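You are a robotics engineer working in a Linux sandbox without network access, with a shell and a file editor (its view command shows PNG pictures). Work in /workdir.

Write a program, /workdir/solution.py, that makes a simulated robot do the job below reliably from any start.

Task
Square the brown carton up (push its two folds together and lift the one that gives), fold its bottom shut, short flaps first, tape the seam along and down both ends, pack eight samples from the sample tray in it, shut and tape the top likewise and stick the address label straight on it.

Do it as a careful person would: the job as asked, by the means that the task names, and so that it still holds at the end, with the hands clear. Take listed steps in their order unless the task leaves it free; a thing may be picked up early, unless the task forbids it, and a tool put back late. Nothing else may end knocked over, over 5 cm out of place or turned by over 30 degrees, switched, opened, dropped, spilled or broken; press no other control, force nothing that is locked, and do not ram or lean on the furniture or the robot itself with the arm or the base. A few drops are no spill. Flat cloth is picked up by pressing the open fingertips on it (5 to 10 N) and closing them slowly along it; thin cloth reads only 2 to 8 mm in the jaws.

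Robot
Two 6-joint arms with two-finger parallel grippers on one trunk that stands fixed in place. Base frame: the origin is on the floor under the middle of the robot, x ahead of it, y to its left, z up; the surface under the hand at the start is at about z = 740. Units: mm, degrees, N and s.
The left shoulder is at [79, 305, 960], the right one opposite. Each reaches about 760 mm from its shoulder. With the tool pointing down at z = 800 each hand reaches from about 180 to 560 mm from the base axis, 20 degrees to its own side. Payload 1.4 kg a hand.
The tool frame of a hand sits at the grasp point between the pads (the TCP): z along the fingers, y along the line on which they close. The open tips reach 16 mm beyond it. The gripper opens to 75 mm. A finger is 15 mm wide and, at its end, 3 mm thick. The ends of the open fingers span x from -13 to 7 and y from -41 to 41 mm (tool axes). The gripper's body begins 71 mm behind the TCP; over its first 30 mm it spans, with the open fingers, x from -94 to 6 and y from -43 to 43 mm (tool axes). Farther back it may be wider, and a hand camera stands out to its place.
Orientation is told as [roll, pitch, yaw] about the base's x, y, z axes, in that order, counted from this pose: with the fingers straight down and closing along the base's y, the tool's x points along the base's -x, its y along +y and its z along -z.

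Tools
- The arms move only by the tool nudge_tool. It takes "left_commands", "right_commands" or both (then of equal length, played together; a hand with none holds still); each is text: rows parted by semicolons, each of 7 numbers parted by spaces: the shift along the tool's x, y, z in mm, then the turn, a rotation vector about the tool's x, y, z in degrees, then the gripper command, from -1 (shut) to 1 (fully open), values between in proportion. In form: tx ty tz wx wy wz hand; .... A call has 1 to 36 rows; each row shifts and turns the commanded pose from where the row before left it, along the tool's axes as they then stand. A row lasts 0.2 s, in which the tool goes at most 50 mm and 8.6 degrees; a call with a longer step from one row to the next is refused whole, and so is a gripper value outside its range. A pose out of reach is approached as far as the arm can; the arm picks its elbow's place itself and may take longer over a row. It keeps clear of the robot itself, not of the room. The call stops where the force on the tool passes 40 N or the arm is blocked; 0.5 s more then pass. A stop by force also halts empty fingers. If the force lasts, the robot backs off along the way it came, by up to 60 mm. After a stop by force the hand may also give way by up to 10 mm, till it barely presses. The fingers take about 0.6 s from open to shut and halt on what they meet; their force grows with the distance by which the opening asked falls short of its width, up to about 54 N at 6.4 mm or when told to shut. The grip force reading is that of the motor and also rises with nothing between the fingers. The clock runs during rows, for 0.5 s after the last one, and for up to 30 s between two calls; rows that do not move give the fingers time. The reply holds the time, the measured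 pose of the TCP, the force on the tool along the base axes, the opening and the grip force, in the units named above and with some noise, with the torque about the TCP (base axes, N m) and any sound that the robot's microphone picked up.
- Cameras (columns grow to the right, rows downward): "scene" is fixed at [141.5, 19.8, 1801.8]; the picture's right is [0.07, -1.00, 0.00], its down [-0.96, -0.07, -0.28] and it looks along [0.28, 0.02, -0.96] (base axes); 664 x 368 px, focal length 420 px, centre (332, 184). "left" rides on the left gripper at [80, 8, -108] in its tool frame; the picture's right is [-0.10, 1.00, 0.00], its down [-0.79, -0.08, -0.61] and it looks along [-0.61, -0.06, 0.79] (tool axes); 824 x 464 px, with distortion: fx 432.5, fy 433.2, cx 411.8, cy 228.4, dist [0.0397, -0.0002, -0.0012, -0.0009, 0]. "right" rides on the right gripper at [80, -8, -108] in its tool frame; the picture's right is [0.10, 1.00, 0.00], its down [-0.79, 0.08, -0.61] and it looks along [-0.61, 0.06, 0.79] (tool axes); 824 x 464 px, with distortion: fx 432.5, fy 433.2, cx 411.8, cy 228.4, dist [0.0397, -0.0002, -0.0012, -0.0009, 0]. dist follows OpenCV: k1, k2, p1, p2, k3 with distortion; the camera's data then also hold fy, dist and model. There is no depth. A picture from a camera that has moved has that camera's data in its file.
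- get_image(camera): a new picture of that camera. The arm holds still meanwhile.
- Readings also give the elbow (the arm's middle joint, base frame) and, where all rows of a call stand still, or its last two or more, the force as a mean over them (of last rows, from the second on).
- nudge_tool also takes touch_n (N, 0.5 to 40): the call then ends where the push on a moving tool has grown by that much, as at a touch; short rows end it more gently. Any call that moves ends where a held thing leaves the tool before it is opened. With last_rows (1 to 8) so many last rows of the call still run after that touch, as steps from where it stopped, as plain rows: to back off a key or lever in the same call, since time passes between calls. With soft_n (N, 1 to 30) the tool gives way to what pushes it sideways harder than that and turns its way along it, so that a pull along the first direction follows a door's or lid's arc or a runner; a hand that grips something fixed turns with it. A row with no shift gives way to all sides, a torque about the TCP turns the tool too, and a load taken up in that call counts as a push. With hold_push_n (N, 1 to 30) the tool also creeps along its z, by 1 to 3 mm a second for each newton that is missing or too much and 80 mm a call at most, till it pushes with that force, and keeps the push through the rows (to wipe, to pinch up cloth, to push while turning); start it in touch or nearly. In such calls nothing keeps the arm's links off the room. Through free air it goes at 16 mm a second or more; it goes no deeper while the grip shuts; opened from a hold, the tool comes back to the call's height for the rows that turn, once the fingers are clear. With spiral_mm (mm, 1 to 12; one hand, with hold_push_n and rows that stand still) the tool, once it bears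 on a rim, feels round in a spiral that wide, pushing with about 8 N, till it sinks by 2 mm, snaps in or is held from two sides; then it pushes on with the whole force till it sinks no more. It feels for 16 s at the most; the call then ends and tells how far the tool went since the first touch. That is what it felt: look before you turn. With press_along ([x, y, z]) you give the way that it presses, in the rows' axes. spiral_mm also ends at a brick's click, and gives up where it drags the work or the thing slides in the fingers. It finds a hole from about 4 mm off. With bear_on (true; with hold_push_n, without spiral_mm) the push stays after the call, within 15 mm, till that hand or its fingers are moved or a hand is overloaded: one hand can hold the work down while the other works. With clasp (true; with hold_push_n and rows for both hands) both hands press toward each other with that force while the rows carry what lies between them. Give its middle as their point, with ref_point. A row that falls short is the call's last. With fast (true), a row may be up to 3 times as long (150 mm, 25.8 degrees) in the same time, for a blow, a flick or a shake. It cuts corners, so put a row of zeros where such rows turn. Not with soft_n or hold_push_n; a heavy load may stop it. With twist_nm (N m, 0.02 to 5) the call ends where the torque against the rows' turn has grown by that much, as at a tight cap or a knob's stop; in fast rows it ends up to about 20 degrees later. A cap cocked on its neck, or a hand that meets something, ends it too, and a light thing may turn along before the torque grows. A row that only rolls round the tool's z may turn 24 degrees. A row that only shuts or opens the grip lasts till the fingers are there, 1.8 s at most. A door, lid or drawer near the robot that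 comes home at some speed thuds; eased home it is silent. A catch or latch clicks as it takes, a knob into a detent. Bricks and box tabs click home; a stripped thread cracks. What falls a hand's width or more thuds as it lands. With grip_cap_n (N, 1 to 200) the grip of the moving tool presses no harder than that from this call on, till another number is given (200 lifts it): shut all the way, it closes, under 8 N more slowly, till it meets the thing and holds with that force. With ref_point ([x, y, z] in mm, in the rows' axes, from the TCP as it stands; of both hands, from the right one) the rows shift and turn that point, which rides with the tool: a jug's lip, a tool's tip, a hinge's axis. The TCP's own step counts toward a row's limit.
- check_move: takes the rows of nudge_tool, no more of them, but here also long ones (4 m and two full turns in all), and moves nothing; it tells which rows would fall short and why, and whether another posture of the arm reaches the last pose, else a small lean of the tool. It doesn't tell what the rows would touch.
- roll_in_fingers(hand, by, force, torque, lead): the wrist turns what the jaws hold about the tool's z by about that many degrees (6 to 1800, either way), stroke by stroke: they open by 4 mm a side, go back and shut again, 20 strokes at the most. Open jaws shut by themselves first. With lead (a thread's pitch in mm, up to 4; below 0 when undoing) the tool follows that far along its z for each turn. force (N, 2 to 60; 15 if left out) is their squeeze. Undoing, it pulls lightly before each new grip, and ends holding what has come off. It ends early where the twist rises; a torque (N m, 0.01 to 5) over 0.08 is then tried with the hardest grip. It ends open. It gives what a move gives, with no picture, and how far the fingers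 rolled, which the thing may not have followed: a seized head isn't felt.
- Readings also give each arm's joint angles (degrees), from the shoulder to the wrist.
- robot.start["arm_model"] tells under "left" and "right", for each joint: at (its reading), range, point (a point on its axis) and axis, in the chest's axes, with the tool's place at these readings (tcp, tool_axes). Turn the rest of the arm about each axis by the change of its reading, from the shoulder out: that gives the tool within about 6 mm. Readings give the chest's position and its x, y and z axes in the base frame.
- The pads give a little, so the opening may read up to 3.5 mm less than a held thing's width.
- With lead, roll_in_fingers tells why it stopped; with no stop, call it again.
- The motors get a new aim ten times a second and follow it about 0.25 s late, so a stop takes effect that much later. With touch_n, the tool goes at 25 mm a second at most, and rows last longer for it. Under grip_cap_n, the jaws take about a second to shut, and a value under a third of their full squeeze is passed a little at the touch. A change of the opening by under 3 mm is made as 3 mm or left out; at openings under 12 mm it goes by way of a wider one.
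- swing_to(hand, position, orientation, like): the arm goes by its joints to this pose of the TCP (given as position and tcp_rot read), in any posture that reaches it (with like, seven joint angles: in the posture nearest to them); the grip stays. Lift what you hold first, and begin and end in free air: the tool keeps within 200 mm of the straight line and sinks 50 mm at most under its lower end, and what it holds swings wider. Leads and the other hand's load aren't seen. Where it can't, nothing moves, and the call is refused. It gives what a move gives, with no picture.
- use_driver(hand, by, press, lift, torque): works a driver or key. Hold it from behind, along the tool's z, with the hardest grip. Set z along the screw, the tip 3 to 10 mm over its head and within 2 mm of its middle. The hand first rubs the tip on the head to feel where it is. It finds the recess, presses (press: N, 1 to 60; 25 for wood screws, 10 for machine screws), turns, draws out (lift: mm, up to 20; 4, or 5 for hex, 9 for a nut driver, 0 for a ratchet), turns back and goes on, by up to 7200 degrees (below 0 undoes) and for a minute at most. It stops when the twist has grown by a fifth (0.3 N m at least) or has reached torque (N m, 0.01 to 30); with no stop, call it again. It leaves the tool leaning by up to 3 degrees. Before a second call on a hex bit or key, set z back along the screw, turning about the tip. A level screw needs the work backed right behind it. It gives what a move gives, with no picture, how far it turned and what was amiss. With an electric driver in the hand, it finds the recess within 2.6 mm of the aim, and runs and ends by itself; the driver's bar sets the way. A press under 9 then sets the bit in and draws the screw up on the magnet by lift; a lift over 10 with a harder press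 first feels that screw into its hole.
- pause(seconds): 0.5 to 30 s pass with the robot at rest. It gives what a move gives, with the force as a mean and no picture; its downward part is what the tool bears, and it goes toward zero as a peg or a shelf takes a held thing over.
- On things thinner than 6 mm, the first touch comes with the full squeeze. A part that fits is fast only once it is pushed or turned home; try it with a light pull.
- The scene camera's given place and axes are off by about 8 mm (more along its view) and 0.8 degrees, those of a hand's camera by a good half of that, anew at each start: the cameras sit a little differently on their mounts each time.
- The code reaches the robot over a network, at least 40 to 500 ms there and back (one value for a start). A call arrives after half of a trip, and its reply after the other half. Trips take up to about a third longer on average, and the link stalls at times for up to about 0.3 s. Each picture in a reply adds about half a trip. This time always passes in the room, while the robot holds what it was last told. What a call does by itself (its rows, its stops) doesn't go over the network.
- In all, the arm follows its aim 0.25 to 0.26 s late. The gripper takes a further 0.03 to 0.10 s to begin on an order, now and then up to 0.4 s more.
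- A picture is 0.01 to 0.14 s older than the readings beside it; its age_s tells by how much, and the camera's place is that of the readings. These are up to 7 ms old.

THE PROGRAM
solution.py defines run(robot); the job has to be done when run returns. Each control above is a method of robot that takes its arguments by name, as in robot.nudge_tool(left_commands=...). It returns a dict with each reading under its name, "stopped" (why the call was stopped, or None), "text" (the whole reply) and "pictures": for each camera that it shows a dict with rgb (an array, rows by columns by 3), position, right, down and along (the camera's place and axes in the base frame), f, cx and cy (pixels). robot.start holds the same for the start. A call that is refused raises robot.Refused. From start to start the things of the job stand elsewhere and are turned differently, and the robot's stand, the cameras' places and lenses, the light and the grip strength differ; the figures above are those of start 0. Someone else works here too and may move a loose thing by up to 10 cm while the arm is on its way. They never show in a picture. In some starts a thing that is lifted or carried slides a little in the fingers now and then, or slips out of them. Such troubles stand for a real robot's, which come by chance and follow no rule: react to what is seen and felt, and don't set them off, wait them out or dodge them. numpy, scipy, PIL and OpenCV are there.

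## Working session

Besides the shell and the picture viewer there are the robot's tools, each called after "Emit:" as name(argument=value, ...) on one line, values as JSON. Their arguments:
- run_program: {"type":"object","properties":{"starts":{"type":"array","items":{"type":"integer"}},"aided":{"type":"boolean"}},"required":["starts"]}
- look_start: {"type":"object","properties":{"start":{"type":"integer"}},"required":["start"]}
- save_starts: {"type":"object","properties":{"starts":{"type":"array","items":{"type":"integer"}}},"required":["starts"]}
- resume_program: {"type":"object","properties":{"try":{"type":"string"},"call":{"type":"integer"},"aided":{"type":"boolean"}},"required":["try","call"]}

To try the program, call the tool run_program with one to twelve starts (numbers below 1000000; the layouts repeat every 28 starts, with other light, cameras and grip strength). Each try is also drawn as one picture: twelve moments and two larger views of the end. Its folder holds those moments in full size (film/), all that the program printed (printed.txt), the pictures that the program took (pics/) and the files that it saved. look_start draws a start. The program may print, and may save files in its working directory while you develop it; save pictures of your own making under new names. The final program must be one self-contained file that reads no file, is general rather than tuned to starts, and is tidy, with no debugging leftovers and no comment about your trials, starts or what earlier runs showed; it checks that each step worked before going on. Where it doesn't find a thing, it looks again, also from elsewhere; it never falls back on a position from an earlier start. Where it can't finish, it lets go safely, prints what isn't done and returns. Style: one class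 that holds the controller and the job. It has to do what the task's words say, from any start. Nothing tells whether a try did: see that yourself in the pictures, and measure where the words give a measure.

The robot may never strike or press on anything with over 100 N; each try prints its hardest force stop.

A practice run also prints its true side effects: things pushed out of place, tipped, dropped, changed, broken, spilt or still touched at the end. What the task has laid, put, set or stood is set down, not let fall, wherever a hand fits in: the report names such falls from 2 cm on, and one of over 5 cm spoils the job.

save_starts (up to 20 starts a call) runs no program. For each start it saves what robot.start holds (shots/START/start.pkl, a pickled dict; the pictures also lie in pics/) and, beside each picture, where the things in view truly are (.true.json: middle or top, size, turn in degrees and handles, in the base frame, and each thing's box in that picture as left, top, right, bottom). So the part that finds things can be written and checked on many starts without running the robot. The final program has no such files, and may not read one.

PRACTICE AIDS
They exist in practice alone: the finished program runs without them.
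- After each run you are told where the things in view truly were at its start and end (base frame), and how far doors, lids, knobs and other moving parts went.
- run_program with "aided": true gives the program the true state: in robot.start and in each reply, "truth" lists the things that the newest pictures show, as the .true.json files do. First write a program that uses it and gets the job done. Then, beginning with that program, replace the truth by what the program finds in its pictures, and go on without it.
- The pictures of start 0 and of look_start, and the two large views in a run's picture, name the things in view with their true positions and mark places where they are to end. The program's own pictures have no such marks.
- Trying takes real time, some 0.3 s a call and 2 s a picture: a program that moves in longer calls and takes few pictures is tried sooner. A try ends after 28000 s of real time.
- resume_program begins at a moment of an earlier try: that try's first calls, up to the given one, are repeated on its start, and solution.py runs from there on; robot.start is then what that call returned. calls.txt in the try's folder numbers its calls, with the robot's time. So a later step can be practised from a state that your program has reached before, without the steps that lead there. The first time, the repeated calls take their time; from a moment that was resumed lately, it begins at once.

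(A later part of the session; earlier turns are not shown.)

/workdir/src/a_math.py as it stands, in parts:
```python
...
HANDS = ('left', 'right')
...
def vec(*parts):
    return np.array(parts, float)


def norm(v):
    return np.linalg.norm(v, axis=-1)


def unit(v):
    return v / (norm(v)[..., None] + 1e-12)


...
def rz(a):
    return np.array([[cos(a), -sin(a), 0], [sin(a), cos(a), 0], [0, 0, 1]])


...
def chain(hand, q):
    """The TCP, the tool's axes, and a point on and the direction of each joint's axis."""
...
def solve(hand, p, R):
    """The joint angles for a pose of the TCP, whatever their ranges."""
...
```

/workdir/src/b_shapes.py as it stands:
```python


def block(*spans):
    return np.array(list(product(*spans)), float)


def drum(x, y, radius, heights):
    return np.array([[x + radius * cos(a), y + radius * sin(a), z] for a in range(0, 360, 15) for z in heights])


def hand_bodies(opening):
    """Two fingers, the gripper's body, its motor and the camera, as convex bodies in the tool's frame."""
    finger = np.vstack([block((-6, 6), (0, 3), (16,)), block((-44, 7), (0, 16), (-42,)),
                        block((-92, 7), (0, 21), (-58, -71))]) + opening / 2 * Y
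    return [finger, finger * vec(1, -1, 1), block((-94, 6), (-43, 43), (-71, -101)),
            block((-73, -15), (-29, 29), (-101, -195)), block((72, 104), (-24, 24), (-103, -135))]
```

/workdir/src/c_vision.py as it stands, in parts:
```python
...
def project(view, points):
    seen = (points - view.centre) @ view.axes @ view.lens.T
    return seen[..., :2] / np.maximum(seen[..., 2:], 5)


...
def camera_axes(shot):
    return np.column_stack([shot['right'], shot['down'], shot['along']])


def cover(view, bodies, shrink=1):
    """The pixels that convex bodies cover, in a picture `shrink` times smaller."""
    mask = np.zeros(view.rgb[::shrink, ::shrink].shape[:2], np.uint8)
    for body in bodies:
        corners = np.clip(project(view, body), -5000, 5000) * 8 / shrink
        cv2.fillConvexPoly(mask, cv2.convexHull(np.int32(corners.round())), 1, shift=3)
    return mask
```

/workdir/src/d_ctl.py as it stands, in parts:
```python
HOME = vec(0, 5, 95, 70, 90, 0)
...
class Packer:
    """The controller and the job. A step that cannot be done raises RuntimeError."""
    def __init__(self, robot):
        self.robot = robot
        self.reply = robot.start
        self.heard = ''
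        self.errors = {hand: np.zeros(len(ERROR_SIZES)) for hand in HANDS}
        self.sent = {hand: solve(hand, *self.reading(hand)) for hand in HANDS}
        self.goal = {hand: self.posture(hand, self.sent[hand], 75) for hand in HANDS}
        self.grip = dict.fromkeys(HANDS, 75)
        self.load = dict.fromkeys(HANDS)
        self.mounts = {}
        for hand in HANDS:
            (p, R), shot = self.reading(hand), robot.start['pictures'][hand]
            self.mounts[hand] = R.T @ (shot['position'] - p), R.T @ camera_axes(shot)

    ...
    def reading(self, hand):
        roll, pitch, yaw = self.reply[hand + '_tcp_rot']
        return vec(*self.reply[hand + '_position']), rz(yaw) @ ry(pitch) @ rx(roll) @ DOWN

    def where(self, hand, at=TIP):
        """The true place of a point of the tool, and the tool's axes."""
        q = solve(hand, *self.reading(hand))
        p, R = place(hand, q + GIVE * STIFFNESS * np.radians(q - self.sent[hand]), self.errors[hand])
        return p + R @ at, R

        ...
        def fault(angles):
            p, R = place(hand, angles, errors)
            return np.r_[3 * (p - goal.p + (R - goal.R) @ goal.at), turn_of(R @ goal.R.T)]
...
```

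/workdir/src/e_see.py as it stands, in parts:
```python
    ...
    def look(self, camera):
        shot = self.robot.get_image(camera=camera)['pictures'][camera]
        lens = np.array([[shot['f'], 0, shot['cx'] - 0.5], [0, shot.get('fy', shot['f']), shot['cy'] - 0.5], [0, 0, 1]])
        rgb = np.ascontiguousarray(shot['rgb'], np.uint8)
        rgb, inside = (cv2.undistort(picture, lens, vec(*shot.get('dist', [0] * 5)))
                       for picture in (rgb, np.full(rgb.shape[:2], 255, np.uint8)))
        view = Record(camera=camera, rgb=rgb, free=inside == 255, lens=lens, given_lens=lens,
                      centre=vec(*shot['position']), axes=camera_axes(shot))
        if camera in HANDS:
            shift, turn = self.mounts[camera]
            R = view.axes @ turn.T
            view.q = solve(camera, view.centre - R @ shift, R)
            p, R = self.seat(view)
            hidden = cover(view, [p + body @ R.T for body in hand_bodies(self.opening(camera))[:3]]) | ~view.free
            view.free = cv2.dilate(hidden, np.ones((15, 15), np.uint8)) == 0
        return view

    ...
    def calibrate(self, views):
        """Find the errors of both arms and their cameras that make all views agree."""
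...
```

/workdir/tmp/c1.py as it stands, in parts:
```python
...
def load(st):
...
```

```bash
cd /workdir; cat > dev/off.py <<'E'
# offline helpers: load sources, replay pictures of a run
import glob, json, pickle, time, os, sys
os.chdir('/workdir'); exec(''.join(open(f).read() for f in sorted(glob.glob('src/*.py'))))
np.set_printoptions(precision=1, suppress=True, linewidth=190)
def I(v): return ','.join('%d' % round(x) for x in np.ravel(v))
def F1(v): return ','.join('%.1f' % x for x in np.ravel(v))
def folder(g): return sorted(glob.glob('runs/' + g))[-1]
def data(d): return pickle.load(open(d + '/data.pkl', 'rb'))
def shot(fn):
    j = json.load(open(fn[:-4] + '.json')); j['rgb'] = cv2.imread(fn)[..., ::-1]; j['position'] = np.array(j['position']); return j
class Replay:
    def __init__(s, d): s.d = d; s.start = pickle.load(open('shots/%d/start.pkl' % (int(d.split('start')[1]) % 28), 'rb'))
    def get_image(s, camera): return {'pictures': {camera: shot(s.fn)}}
def pics(d): return [f for f in sorted(glob.glob(d + '/pics/*.png')) if '/000_' not in f]
def views(job, files):
    out = []
    for fn in files:
        job.robot.fn = fn; v = job.look(fn.split('_')[-1][:-4]); v.fn = fn; out.append(v)
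    return out
def sheet(ims, cols=3, w=500):
    ims = [cv2.resize(np.ascontiguousarray(i), (w, w * 464 // 824), interpolation=cv2.INTER_AREA) for i in ims]
    while len(ims) % cols: ims.append(ims[0] * 0)
    cv2.imwrite('tmp/a.png', np.vstack([np.hstack(ims[i:i + cols]) for i in range(0, len(ims), cols)])[..., ::-1])
E
cat > tmp/t.py <<'E'
exec(open('/workdir/dev/off.py').read())
for d in sorted(glob.glob('runs/055*')):
    D=data(d); job=Packer(Replay(d))
    for h in HANDS:
        E=[]
        for c in D:
            if h in c['hands']:
                job.reply=c['r']; p,R=job.reading(h); q=c['sent'][h] if c['call']!='swing_to' else HOME; p0,R0,_,_=chain(h,q); E.append(np.r_[p-p0,solve(h,p,R)-q])
        E=np.array(E); print(d[-7:],h[0],'first',F1(E[0]),'| mean',F1(E[1:].mean(0)),'| sd',F1(E[1:].std(0)))
    t=time.time(); V=views(job,pics(d)); n=job.calibrate(V[:-1]); print('  inl',n,'t %.1f'%(time.time()-t)); 
    for h in HANDS: print('   ',job.errors[h])
    pickle.dump(job.errors,open(d+'/errors.pkl','wb'))
print(D[0]['r']['text'][-300:], pics(d)[:3])
sheet([v.rgb*(0.5+0.5*v.free[...,None]) for v in V],6,300)
E
python3 tmp/t.py
```

```text
start16 l first 0.3,-0.5,-0.5,0.1,0.2,-0.1,0.0,-0.0,-0.0 | mean -0.5,-0.1,-0.1,0.1,-0.1,0.0,0.1,0.1,0.1 | sd 1.7,1.3,1.2,0.2,0.3,0.4,0.3,0.4,0.3
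start16 r first 0.6,-0.8,-0.5,-0.0,0.4,-0.3,0.2,0.4,0.5 | mean -0.8,-0.3,-0.4,-0.0,-0.2,0.3,-0.1,-0.0,0.0 | sd 1.2,1.7,2.0,0.2,0.4,0.5,0.5,0.4,0.4
  inl 1283 t 4.9
    [-1.4  0.3  0.4  2.6 -0.3  1.1  2.9  2.5 -0.9 -0.1 -0.4  1.5 -1.6 -3.1  0.2 -0.3 -0.3  0.1]
    [ 0.4 -0.  -0.1 -0.6 -1.6  0.2 -2.9 -2.5  0.9  0.3  0.4  0.5 -2.2 -5.5  0.3  0.   0.  -0.2]
start22 l first -0.3,0.8,-0.3,-0.2,0.4,-0.4,0.5,-0.2,-0.4 | mean -0.1,0.2,-0.1,0.0,-0.1,0.1,0.0,0.1,0.1 | sd 1.2,1.0,1.2,0.1,0.3,0.4,0.5,0.4,0.5
start22 r first 0.3,0.1,-0.3,0.0,0.2,-0.1,0.1,-0.0,-0.1 | mean 0.1,0.1,-0.2,0.1,-0.0,0.0,-0.0,0.1,0.2 | sd 1.1,1.1,1.1,0.1,0.3,0.4,0.6,0.3,0.4
  inl 1532 t 4.6
    [ 0.7 -0.3  0.8  0.1 -0.8  1.4 -2.9 -0.2  3.1 -0.2 -0.   0.8 -1.8 -1.9 -0.1  0.5  0.3 -0.1]
    [-1.  -0.2  0.4  4.9  0.6 -2.8  2.9  0.2 -3.1 -0.3  0.  -1.8  1.1  4.  -0.1  0.  -0.   0.2]
_start3 l first -0.9,0.1,0.8,-0.1,-0.2,0.0,0.2,-0.1,-0.2 | mean -0.5,0.1,-0.0,0.1,-0.2,0.2,-0.0,0.1,0.2 | sd 0.9,1.2,1.1,0.1,0.3,0.3,0.6,0.4,0.4
_start3 r first 0.3,-0.7,-0.5,-0.0,0.2,-0.2,0.1,0.2,0.1 | mean -0.4,-0.3,-0.5,-0.1,-0.1,0.3,-0.1,-0.0,-0.0 | sd 1.2,1.1,0.8,0.1,0.2,0.3,0.4,0.3,0.4
  inl 568 t 4.5
    [-0.5  0.2  0.4  3.9  0.3 -0.2  2.3  1.7 -1.9  0.  -0.3 -1.3 -3.4 -5.3  0.4 -0.2 -0.1  0. ]
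    [ 0.9 -0.4  0.3 -0.8 -0.3 -2.6 -2.3 -1.7  1.9  0.3  0.3 -0.6 -0.8  5.1  0.2 -0.2 -0.2 -0. ]
_start4 l first -1.3,-0.4,-1.6,0.0,0.2,0.2,0.2,-0.1,-0.3 | mean -0.2,0.3,-0.3,0.0,-0.1,0.1,-0.1,0.1,0.1 | sd 1.1,1.0,1.2,0.1,0.2,0.3,0.5,0.3,0.4
_start4 r first 0.2,-0.4,-0.4,-0.1,-0.1,0.1,-0.2,0.0,0.0 | mean -0.2,-0.1,-0.1,0.0,-0.1,0.1,-0.0,0.1,0.1 | sd 1.2,0.8,1.2,0.1,0.3,0.3,0.5,0.4,0.3
  inl 1577 t 4.7
    [  0.7  -0.6   0.3  -3.4   1.2   2.1  -1.9   0.8   0.9  -0.1   0.4   0.7  -7.6 -15.7  -0.1   0.1   0.   -0.2]
    [-0.4  0.1  0.2 -0.9 -0.1  2.2  1.9 -0.8 -0.9  0.  -0.4 -3.1 -2.6  4.4  0.4 -0.2 -0.   0.1]
_start7 l first -0.3,-0.5,-0.3,0.0,0.0,0.0,0.0,-0.1,-0.1 | mean -0.1,-0.0,-0.4,0.0,-0.1,0.1,-0.1,0.0,0.1 | sd 1.0,0.8,1.3,0.1,0.3,0.4,0.5,0.4,0.4
_start7 r first 0.1,-0.4,-0.4,0.1,0.1,-0.0,0.0,0.3,0.3 | mean -0.2,-0.0,-0.0,0.0,-0.1,0.1,-0.0,0.1,0.2 | sd 1.1,1.3,1.4,0.2,0.3,0.4,0.4,0.4,0.3
  inl 807 t 4.8
    [ 0.4 -0.4 -0.3 -2.2 -0.9  1.5 -1.7 -1.5  0.7  0.   0.5 -1.  -0.8  1.9 -0.3 -0.5 -0.4  0. ]
    [-0.6  0.6  0.3  1.9 -0.4  0.9  1.7  1.5 -0.7 -0.1 -0.5  3.2 -3.1  8.  -0.   0.1 -0.  -0. ]
_start8 l first -0.1,-0.8,-1.0,0.2,0.3,-0.2,0.2,0.2,0.4 | mean -0.3,-0.4,-0.1,0.1,-0.1,0.2,-0.1,0.1,0.1 | sd 1.7,0.8,1.6,0.1,0.4,0.4,0.6,0.4,0.5
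_start8 r first 0.7,0.4,-0.2,0.1,0.3,-0.3,0.2,0.1,0.4 | mean -0.6,0.5,-0.4,0.1,-0.0,0.1,-0.0,0.1,0.2 | sd 1.7,1.3,1.4,0.3,0.3,0.4,0.6,0.5,0.5
  inl 1276 t 4.8
    [ 0.4  0.2 -0.1  0.5  1.6  1.1  0.3 -1.1 -0.9 -0.1 -0.2  0.1 -0.5  5.9 -0.2  0.3  0.2  0.1]
    [ 0.6 -0.1 -0.1 -0.3  1.3 -3.  -0.3  1.1  0.9  0.2  0.2 -0.5  2.7 -5.2 -0.1 -0.2 -0.2  0.1]
: [-1.6, -0.3, -0.5]
right_torque: [-0.01, -0.02, -0.01]
right_grip_width: 75.0
right_grip_force: 0.0
right_joint angles: [46.2, 21.2, 0.0, 83.4, 75.1, 89.7, 46.0]
right_elbow: [139.9, -215.9, 1205.9]
chest position: [-0.0, -0.1, 959.9]
chest axes: [[1.0, 0.0, 0.0], [0.0, 1.0, 0.0], [0.0, 0.0, 1.0]] ['runs/055_start8/pics/005_left.png', 'runs/055_start8/pics/006_right.png', 'runs/055_start8/pics/008_left.png'][ WARN:0@28.700] global loadsave.cpp:1063 imwrite_ Unsupported depth image for selected encoder is fallbacked to CV_8U.
```

View /workdir/tmp/a.png

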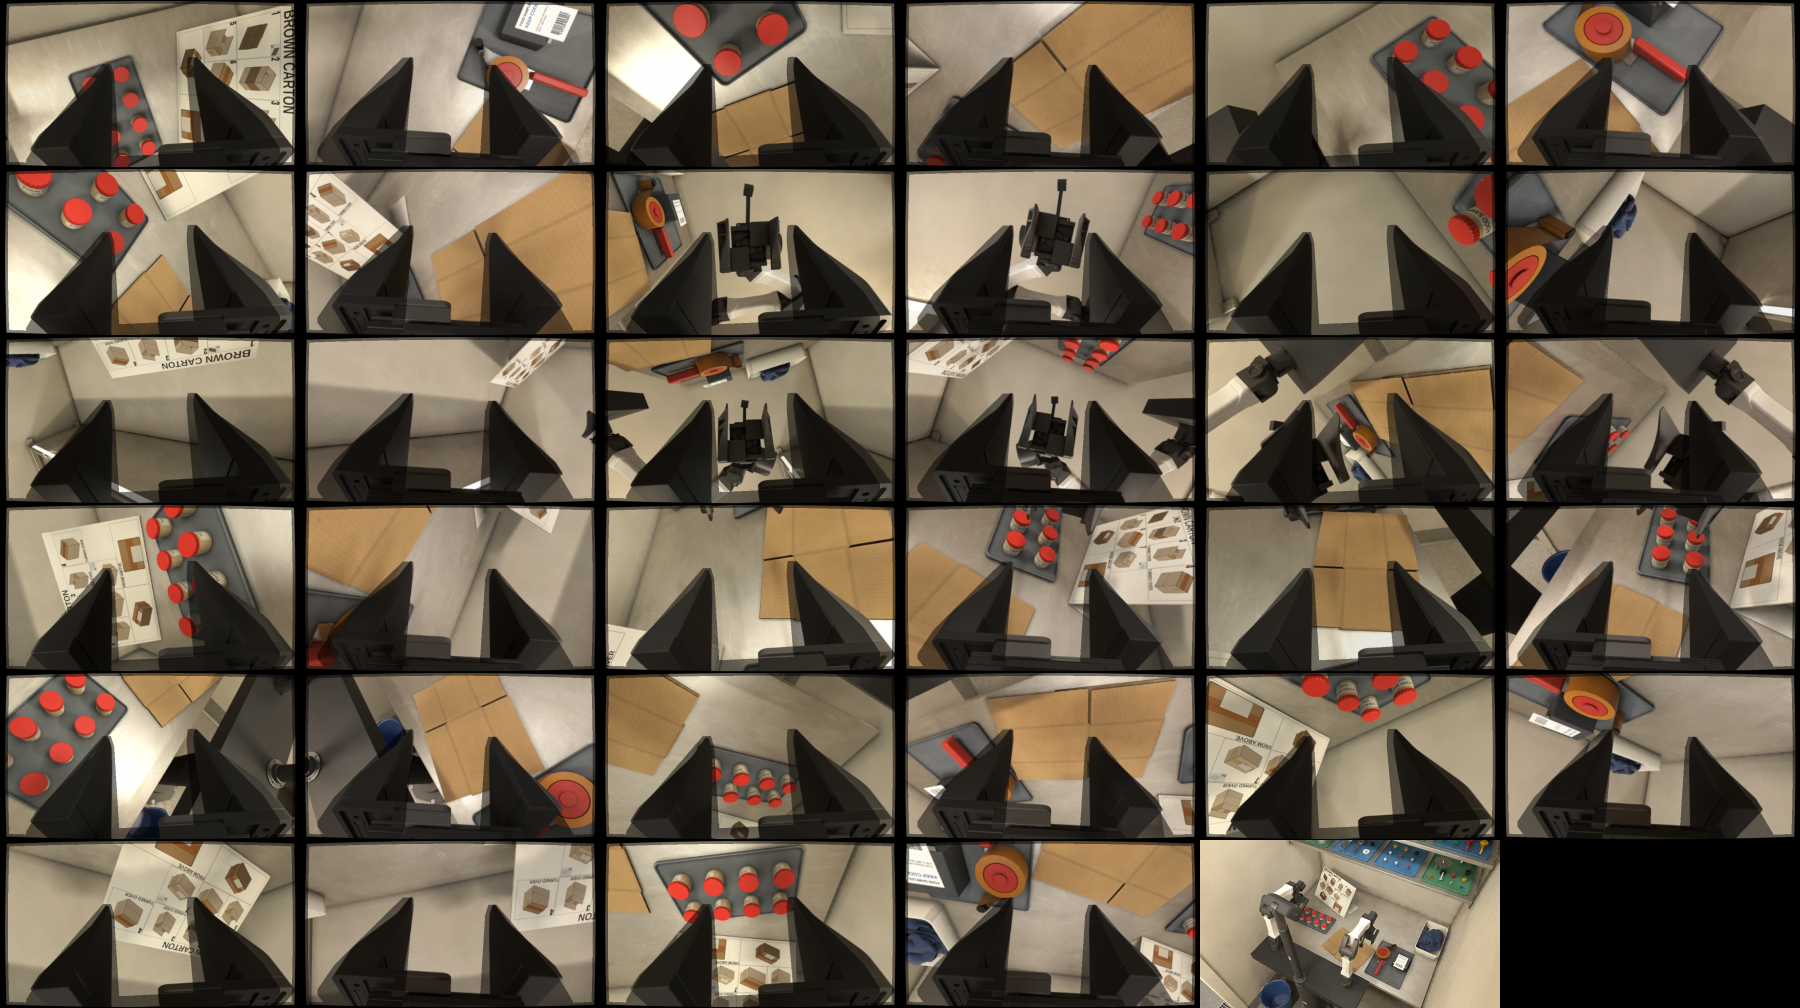

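```bash
cd /workdir
cat > tmp/t.py <<'E'
exec(open('/workdir/dev/off.py').read())
L=pickle.load(open('dev/layouts.pkl','rb'))
def grab(v,P):
    u=project(v,P).round().astype(int); ok=(u[:,0]>=0)&(u[:,0]<v.rgb.shape[1])&(u[:,1]>=0)&(u[:,1]<v.rgb.shape[0])&(((P-v.centre)@v.axes[:,2])>30); u=u[ok]; u=u[v.free[u[:,1],u[:,0]]]
    return np.median(v.rgb[u[:,1],u[:,0]],0) if len(u)>max(5,len(P)*.15) else None
def regions(l):
    c=vec(*l['brown carton']['centre']); M=rz(l['brown carton']['yaw']+90)
    card=np.array([c+M@vec(x,y,8) for x in range(-110,111,20) for y in range(-240,91,20)]); tab=np.array([c+M@vec(x,y,0) for x in (150,160,170) for y in range(-240,91,10)])
    cap=np.array([vec(*s[:2],791)+vec(a,b,0) for s in [x['centre'] if isinstance(x,dict) else x for x in l['samples']] for a in(-5,5) for b in (-5,5)])
    lab=np.array([vec(*l['address label']['centre'])+vec(x,y,0) for x in range(-45,46,6) for y in range(-27,28,6)])
    return dict(card=card,tab=tab,cap=cap,lab=lab)
def rng(a): return '%.2f..%.2f'%tuple(np.percentile(a,[5,95])) if len(a) else '-'
for d in sorted(glob.glob('runs/055*'))[:4]:
    job=Packer(Replay(d)); job.errors=pickle.load(open(d+'/errors.pkl','rb')); V=views(job,pics(d)); G=regions(L[int(d.split('start')[1])])
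    for cam in HANDS:
        W=[v for v in V if v.camera==cam]; med=np.median(np.vstack([v.rgb[v.free][::50] for v in W]),0); o=[]
        for k,P in G.items():
            C=np.array([c for c in (grab(v,P) for v in W) if c is not None]).reshape(-1,3)+1; o.append('%s R%s rb%s'%(k,I(np.percentile(C[:,0],[5,95])) if len(C) else '',rng(C[:,0]/C[:,2]))+(' rg'+rng(C[:,0]/C[:,1]) if k[0]=='c' else ''))
        print(d[-2:],cam[0],'med %.2f'%(med[0]/med[2]),' | '.join(o))
A={}
for st in range(28):
    job=Packer(Replay('start%d'%st)); G=regions(L[st])
    for v in views(job,sorted(glob.glob('shots/%d/pics/*.png'%st))):
        for k,P in G.items():
            c=grab(v,P)
            if c is not None: A.setdefault((v.camera=='scene',k),[]).append(c+1)
for k,C in A.items(): C=np.array(C); print(k,len(C),'R',rng(C[:,0]),'rb',rng(C[:,0]/C[:,2]),'rg',rng(C[:,0]/C[:,1]))
sheet([cv2.imread('shots/%d/pics/000_scene.png'%k)[...,::-1] for k in range(0,28,2)][:12],4,400)
E
python3 tmp/t.py
```

```text
16 l med 1.50 card R152,179 rb1.99..2.06 rg1.28..1.32 | tab R167,194 rb1.20..1.28 | cap R75,218 rb1.63..4.35 rg1.34..3.47 | lab R162,240 rb1.16..1.30
16 r med 1.40 card R136,162 rb1.94..2.01 rg1.27..1.30 | tab R131,164 rb1.21..1.29 | cap R52,198 rb1.57..3.88 rg1.23..3.08 | lab R92,233 rb1.08..1.22
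22 l med 1.43 card R174,201 rb1.86..1.95 rg1.30..1.31 | tab R160,194 rb1.20..1.26 | cap R197,231 rb2.68..3.92 rg2.40..3.18 | lab R133,249 rb1.07..1.09
22 r med 1.39 card R176,198 rb1.72..1.78 rg1.21..1.23 | tab R173,203 rb1.12..1.15 | cap R139,179 rb1.32..3.16 rg1.20..2.72 | lab R248,255 rb0.98..1.00
t3 l med 1.44 card R150,177 rb1.89..1.98 rg1.26..1.29 | tab R104,178 rb1.16..1.25 | cap R116,198 rb1.80..3.95 rg1.51..3.21 | lab R151,240 rb1.07..1.20
t3 r med 1.42 card R167,191 rb1.90..1.96 rg1.25..1.27 | tab R152,231 rb1.16..1.22 | cap R169,185 rb2.05..2.66 rg1.68..2.15 | lab R205,255 rb1.01..1.16
t4 l med 1.38 card R142,190 rb1.91..1.97 rg1.27..1.31 | tab R153,218 rb1.16..1.19 | cap R159,226 rb2.61..4.78 rg2.34..3.68 | lab R215,235 rb1.05..1.07
t4 r med 1.63 card R166,206 rb2.15..2.25 rg1.38..1.42 | tab R169,208 rb1.32..1.37 | cap R132,195 rb1.96..4.62 rg1.58..3.60 | lab R238,252 rb1.15..1.22
(False, 'card') 55 R 145.60..207.60 rb 1.69..2.06 rg 1.20..1.32
(False, 'tab') 56 R 139.75..222.25 rb 1.08..1.64 rg 1.02..1.21
(False, 'cap') 53 R 89.00..223.30 rb 1.06..4.61 rg 1.01..3.62
(True, 'card') 28 R 132.62..180.50 rb 1.63..2.05 rg 1.18..1.33
(True, 'tab') 28 R 143.97..227.15 rb 1.00..1.22 rg 0.99..1.10
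(True, 'cap') 28 R 103.00..212.32 rb 1.70..4.16 rg 1.50..3.40
(True, 'lab') 28 R 203.75..256.00 rb 0.97..1.17 rg 0.97..1.06
```

View /workdir/tmp/a.png

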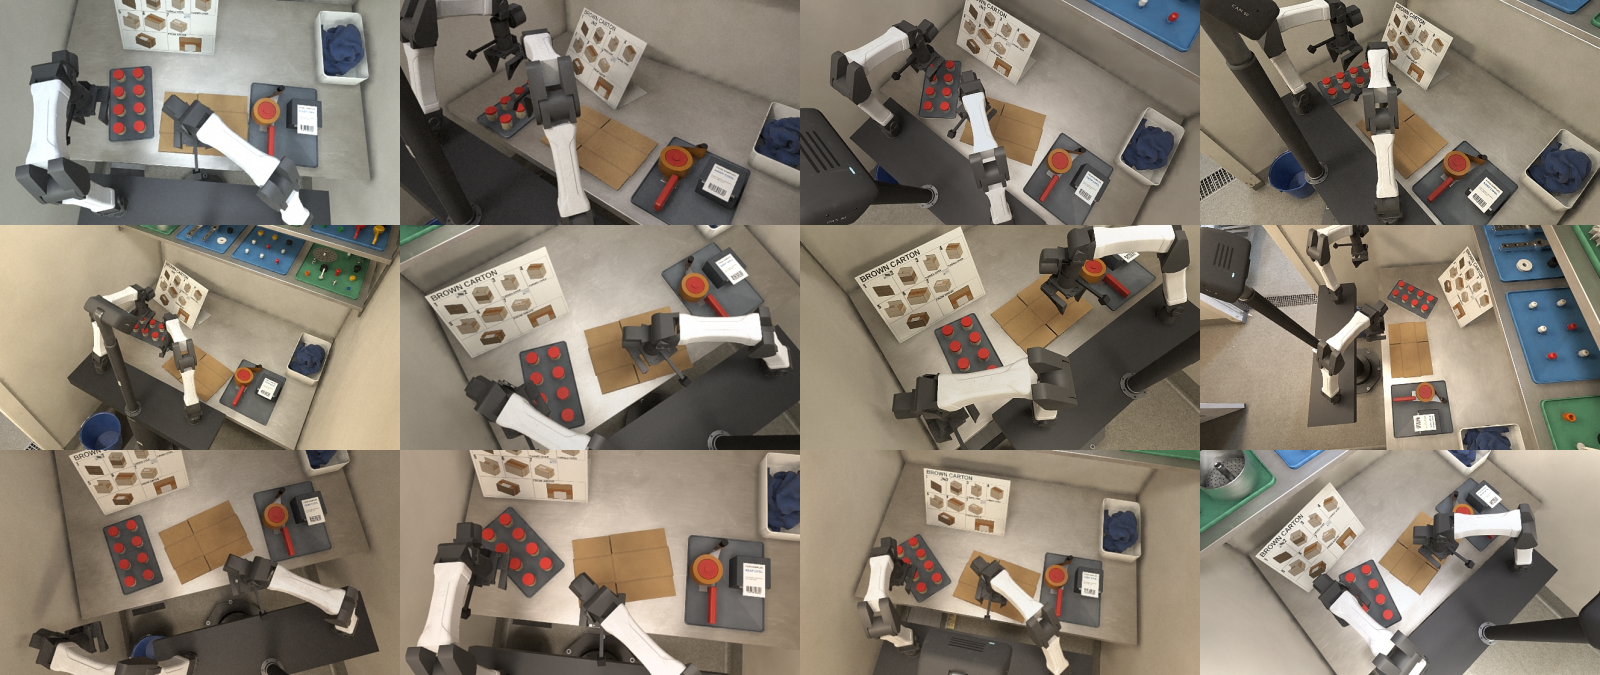

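```bash
cd /workdir; cat >> src/b_shapes.py <<'E'


TABLE = 740.0
# The carton: half its length and width to the middle of the board, half its height to the long flaps' creases.
LONG, WIDE, TALL, FLAP, BOARD = 111.75, 76.75, 56.0, 75.0, 3.5
SAMPLE_TOP, LABEL_HEIGHT, GUN_HEIGHT = 791.0, 820.0, 774.0
# The tape gun as it lies, from its middle, x toward its roller.
HANDLE, ROLLER = vec(-93, -17, 0), vec(140, -50, 0)


def laid(bodies, x, y, z, heading=0):
    return [vec(x, y, z) + body @ rz(heading).T for body in bodies]


def cap_shape(x, y):
    return [drum(x, y, 22.3, (SAMPLE_TOP - 9, SAMPLE_TOP))]


def label_shape(x, y, heading, z=LABEL_HEIGHT):
    return laid([block((-57, 57), (-38, 38), (0,))], x, y, z, heading)


def gun_shape(x, y, heading):
    """The gun's red parts: its handle and the hub of its roll."""
    return laid([block((-153, -33), (-27.5, -6.5), (-16, 16)), drum(22, 9, 36, (29,))], x, y, GUN_HEIGHT, heading)


def flat_shape(x, y, heading):
    """The flat carton; its heading runs from the right fold to the left one."""
    return laid([block((-185, 185), (-TALL - FLAP, TALL + FLAP), (1, 9))], x, y, TABLE, heading)
E
cat >> src/c_vision.py <<'E'


def shade(view, colour):
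    """A picture that is above zero where the view has this colour."""
    if colour not in view.shades:
        r, g, b = cv2.split(cv2.GaussianBlur(np.float32(view.rgb * view.balance), (0, 0), 0.8))
        red = 0.75 * r - 2 * g + b - 3
        view.shades[colour] = {'red': red, 'card': np.minimum(r - 1.55 * b - 3, -red), 'white': g - 150,
                               'tape': np.minimum(r - 2.5 * b - 3, -red)}[colour]
    return view.shades[colour]


def pick(picture, pixels):
    """A picture's values at an array of pixels, zero outside it."""
    pixels = np.float32(pixels)
    return cv2.remap(np.float32(picture), pixels.reshape(len(pixels), -1, 2), None,
                     cv2.INTER_LINEAR).reshape(pixels.shape[:-1])


def share(views, colour, points):
    """For each point, the share of the views of it that show this colour there."""
    seen, hits = 1e-6, 0
    for view in views:
        pixels = project(view, points)
        weight = pick(view.free, pixels) * unit(points - view.centre)[..., 2] ** 2
        seen, hits = seen + weight, hits + weight * (pick(shade(view, colour), pixels) > 0)
    return hits / seen


CELL = 4
PLAN = np.stack(np.meshgrid(np.arange(100, 780, CELL), np.arange(-720, 720, CELL), 0.0, indexing='ij'), -1)[:, :, 0]


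def search(views, colour, shape, headings=(None,), count=1):
    """The likeliest places (and headings) of a shape on the table, each with a score up to 1."""
    plan = np.float32(share(views, colour, PLAN + Z * np.mean([body[:, 2].max() for body in
                                                                shape(0, 0, *[0] * (headings[0] is not None))])))
    scores = []
    for heading in headings:
        inside = np.zeros((131, 131), np.uint8)
        for body in shape(0, 0) if heading is None else shape(0, 0, heading):
            cv2.fillConvexPoly(inside, cv2.convexHull(np.int32(np.round(body[:, 1::-1] / CELL + 65))), 1)
        around = cv2.dilate(inside, np.ones((9, 9), np.uint8)) - inside
        scores.append(cv2.filter2D(plan, -1, inside / inside.sum() - around / around.sum(),
                                   borderType=cv2.BORDER_CONSTANT))
    scores, found = np.array(scores), []
    for _ in range(count):
        k, i, j = np.unravel_index(scores.argmax(), scores.shape)
        found.append((np.r_[PLAN[i, j, :2], [] if headings[k] is None else headings[k]], scores[k, i, j]))
        scores[:, norm(PLAN - PLAN[i, j]) < 40] = -1
    return found


def outline(view, bodies, colour, reach):
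    """Points along the outline of some bodies, each with the nearest end of their colour across it."""
    corners = np.vstack(bodies)
    pixels, edges, first = project(view, corners), [], 0
    if np.min((corners - view.centre) @ view.axes[:, 2]) < 20:
        return None
    for body in bodies:
        hull = first + cv2.convexHull(np.float32(pixels[first:first + len(body)]), returnPoints=False)[:, 0]
        for a, b in zip(hull, np.roll(hull, 1)):
            count = min(int(norm(pixels[a] - pixels[b]) / 10) + 1, 30)
            edges += [(a, b, (k + 0.5) / count) for k in range(count)]
        first += len(body)
    a, b, t = map(np.array, zip(*edges))
    spots = project(view, corners[a] + t[:, None] * (corners[b] - corners[a]))
    out = unit(pixels[b] - pixels[a]) @ [[0, 1], [-1, 0]]
    shown = (pick(view.free, spots) == 1) & (pick(cover(view, bodies), spots + 3 * out) == 0)
    steps = np.arange(-reach, reach + 1)
    lines = spots[:, None] + steps[:, None] * out[:, None]
    values = pick(shade(view, colour), lines)
    ends = (values[:, :-1] > 0) & (values[:, 1:] <= 0) & (pick(view.free, lines)[:, 1:] == 1)
    kept = np.flatnonzero(shown & ends.any(1))
    k = np.where(ends, abs(steps[:-1] + 0.5), np.inf).argmin(1)[kept]
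    found = lines[kept, k] + (values[kept, k] / (values[kept, k] - values[kept, k + 1]))[:, None] * out[kept]
    return Record(view=view, a=a[kept], b=b[kept], t=t[kept, None], out=out[kept], found=found, shown=shown.sum())


def outlines(views, bodies, colour, reach):
    return [rim for rim in (outline(view, bodies, colour, reach) for view in views) if rim and rim.shown]


def gaps(rims, bodies):
    """By how many pixels the bodies' outlines lie beyond the ones found."""
    corners = np.vstack(bodies)
    return np.concatenate([[]] + [
        ((project(rim.view, corners[rim.a] + rim.t * (corners[rim.b] - corners[rim.a])) - rim.found) * rim.out).sum(1)
        for rim in rims])


def improve(fault, x, scale):
    """One step of a robust fit; x counts in usual sizes from a first guess."""
    miss = fault(x)
    slopes = np.array([fault(x + 0.01 * change) - miss for change in np.eye(len(x))]) / 0.01
    weighted = slopes * 0.2 / (scale + miss ** 2 / scale) ** 2
    return x - np.linalg.solve(weighted @ slopes.T + np.eye(len(x)), weighted @ miss + x)


def fit(views, colour, shape, guess, spread, reach=30):
    """The numbers at which a shape best fits its colour's outline, and the share of the outline that agrees."""
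    x = np.zeros(len(guess))
    for width in np.geomspace(reach, 4, 7).astype(int):
        rims = outlines(views, shape(*guess + x * spread), colour, width)
        x = improve(lambda y: gaps(rims, shape(*guess + y * spread)), x, width / 2)
    agreed = np.sum(abs(gaps(rims, shape(*guess + x * spread))) < 3)
    return guess + x * spread, agreed / max(sum(rim.shown for rim in rims), 15)
E
python3 - <<'E'
import re
p='/workdir/src/e_see.py'; s=open(p).read()
s=s.replace("""centre=vec(*shot['position']), axes=camera_axes(shot))""","""centre=vec(*shot['position']), axes=camera_axes(shot), balance=self.balance[camera], shades={})""")
s+='''
    def balance_colours(self, views):
        """Scale each camera's colours so that the carton, the brownest wide thing before the robot, looks alike."""
        points = block(range(260, 580, 10), range(-200, 200, 10), (TABLE,))
        for camera, balance in self.balance.items():
            colours = np.vstack([
                np.column_stack([pick(plane, project(view, points)) for plane in cv2.split(view.rgb)])
                [pick(view.free, project(view, points)) == 1] for view in views if view.camera == camera])
            colours = colours[(colours[:, 0] > 90) & (colours[:, 0] < 1.55 * colours[:, 1])]
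            colours /= colours[:, :1]
            brown = np.median(colours[colours[:, 2] < np.percentile(colours[:, 2], 30)], axis=0)
            balance[:] = vec(1, 0.78, 0.51) / brown
'''
open(p,'w').write(s)
p='/workdir/src/d_ctl.py'; s=open(p).read()
s=s.replace("        self.mounts = {}\n","        self.balance = {camera: np.ones(3) for camera in (*HANDS, 'scene')}\n        self.mounts = {}\n"); open(p,'w').write(s)
E
cat >> dev/off.py <<'E'
LAY = pickle.load(open('dev/layouts.pkl', 'rb'))
def draw(v, bodies, colour, reach=4):
    im = np.ascontiguousarray(v.rgb).copy(); r = outline(v, bodies, colour, reach)
    if r:
        for b in bodies: cv2.polylines(im, [cv2.convexHull(np.int32(project(v, b) * 8))], True, (0, 80, 255), 1, cv2.LINE_AA, 3)
        for p in r.found: cv2.circle(im, np.int32(p * 8), 16, (0, 255, 0), -1, cv2.LINE_AA, 3)
    return im
E
cat > tmp/t.py <<'E'
exec(open('/workdir/dev/off.py').read())
ims=[]
for d in sorted(glob.glob('runs/055*')):
    job=Packer(Replay(d)); job.errors=pickle.load(open(d+'/errors.pkl','rb')); V=views(job,pics(d)); l=LAY[int(d.split('start')[1])]; t=time.time(); job.balance_colours(V)
    J=np.array([x['centre'] if isinstance(x,dict) else x for x in l['samples']])[:,:2]; W=V[:-1]
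    S=search(V,'red',cap_shape,count=11); print(d[-2:],[F1(b*10) for b in job.balance.values()],'caps',' '.join('%d/%.2f'%(norm(J-p).min(),s) for p,s in S)); E=[];P=[]
    for p,s in S:
        if norm(J-p).min()<20:
            x,ok=fit(W,'red',lambda x,y,z:[cap_shape(x,y)[0]+z*Z],np.r_[p,0],vec(10,10,10),14); j=J[norm(J-p).argmin()]; E.append([*(x-[*j,0]),ok*10]); P.append(j)
    E=np.array(E); print('   caps mean',F1(E.mean(0)),'sd',F1(E.std(0)))
    lab=vec(*l['address label']['centre'][:2],0); c=l['brown carton']; cc=vec(*c['centre'])+rz(c['yaw'])@vec(75,0,0)
    for name,col,sh,hs,tr in (('flat','card',flat_shape,range(45,136,5),vec(*cc[:2],c['yaw']+180)),('gun','red',gun_shape,range(-60,61,6),lab+[-9,146,0]),('label','white',label_shape,range(-30,31,10),lab)):
        S=search(V,col,sh,hs,2); x,ok=fit(W,col,lambda x,y,h,z:[b+z*Z for b in sh(x,y,h)],np.r_[S[0][0],0],vec(10,10,5,10),20); print('  ',name,I(S[0][0]-tr),'%.2f %.2f'%(S[0][1],S[1][1]),'fit',F1(x-[*tr,0]),'%.2f'%ok)
        if d[-1]=='8': ims+=[draw(W[k],[b+x[3]*Z for b in sh(*x[:3])],col) for k in {'flat':(27,25,20),'gun':(1,5,33,25),'label':(1,33)}[name]]
    print('   t %.1f'%(time.time()-t))
sheet(ims,3,560)
E
python3 tmp/t.py
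```

```text
16 ['10.0,10.2,10.5', '10.0,10.1,10.2', '10.0,10.5,10.8'] caps 15/0.63 17/0.58 611/0.50 17/0.50 19/0.46 28/0.40 19/0.40 307/0.37 631/0.36 19/0.34 632/0.34
   caps mean -14.8,10.7,-4.8,9.3 sd 0.7,1.3,1.2,0.3
   flat -16,6,3 0.82 0.58 fit -11.3,8.6,1.2,-5.4 0.77
   gun 6,6,0 0.56 0.37 fit 6.7,8.9,1.5,-9.1 0.76
   label -7,8,0 0.62 0.57 fit -2.5,7.8,1.3,-7.5 0.94
   t 2.1
22 ['10.0,10.3,10.0', '10.0,9.6,9.1', '10.0,9.7,9.0'] caps 15/0.71 15/0.66 13/0.65 17/0.64 17/0.63 18/0.55 9/0.53 11/0.52 569/0.48 633/0.34 617/0.31
   caps mean -10.2,-9.0,-3.9,9.3 sd 0.7,1.6,0.7,0.3
   flat -18,-10,0 0.84 0.59 fit -17.5,-11.4,-0.5,-0.7 0.65
   gun -8,-8,-6 0.55 0.31 fit -8.9,-8.3,0.2,-3.1 0.63
   label -21,-10,0 0.63 0.61 fit -23.1,-10.1,-0.3,-2.3 0.77
   t 2.0
t3 ['10.0,10.1,10.1', '10.0,9.9,10.1', '10.0,9.7,9.7'] caps 19/0.59 15/0.59 15/0.58 15/0.56 15/0.54 15/0.53 15/0.50 618/0.48 15/0.46 656/0.35 671/0.34
   caps mean -18.0,6.5,-5.4,7.5 sd 0.6,1.2,1.2,0.4
   flat -15,4,3 0.83 0.60 fit -14.4,2.3,1.5,-2.4 0.53
   gun 6,2,0 0.62 0.37 fit 4.0,3.8,1.8,-5.6 0.59
   label -7,4,0 0.65 0.59 fit -6.1,4.7,1.3,-3.2 0.81
   t 2.0
t4 ['10.0,10.2,10.1', '10.0,11.0,11.4', '10.0,9.9,9.7'] caps 4/0.62 5/0.59 8/0.59 6/0.58 7/0.57 7/0.57 6/0.57 3/0.56 611/0.38 613/0.28 613/0.25
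   caps mean 6.9,-1.3,-5.8,9.7 sd 0.6,0.8,0.8,0.2
   flat 0,-3,2 0.87 0.64 fit 3.7,-4.1,-0.1,-4.0 0.69
   gun 12,0,-6 0.50 0.27 fit 15.2,-1.4,0.6,-7.6 0.68
   label -1,2,0 0.69 0.54 fit 0.4,-1.9,-0.2,-4.1 0.96
   t 2.1
t7 ['10.0,10.4,10.2', '10.0,10.1,9.9', '10.0,9.4,8.7'] caps 5/0.83 6/0.77 6/0.77 5/0.76 12/0.74 13/0.67 6/0.63 12/0.56 628/0.50 671/0.44 653/0.40
   caps mean -0.7,-6.1,-3.0,6.9 sd 1.3,4.1,1.3,0.7
   flat -5,-6,-3 0.86 0.61 fit -6.8,-5.6,-2.0,-1.2 0.47
   gun 4,0,0 0.65 0.34 fit 3.0,1.9,-0.1,-5.9 0.57
   label -9,2,0 0.77 0.67 fit -11.1,0.9,-0.5,-3.5 0.88
   t 2.1
t8 ['10.0,10.1,10.7', '10.0,10.2,10.3', '10.0,9.9,10.0'] caps 9/0.72 7/0.72 8/0.70 7/0.69 8/0.68 8/0.66 10/0.62 9/0.61 540/0.49 575/0.45 590/0.42
   caps mean -5.0,1.4,-5.7,8.4 sd 1.1,0.4,1.1,0.6
   flat -4,5,3 0.81 0.57 fit -4.2,-0.2,1.4,-2.0 0.65
   gun 10,6,0 0.62 0.33 fit 11.8,0.7,3.0,-8.8 0.69
   label -3,12,10 0.72 0.68 fit -1.4,1.8,3.8,-5.0 0.83
   t 2.1
```

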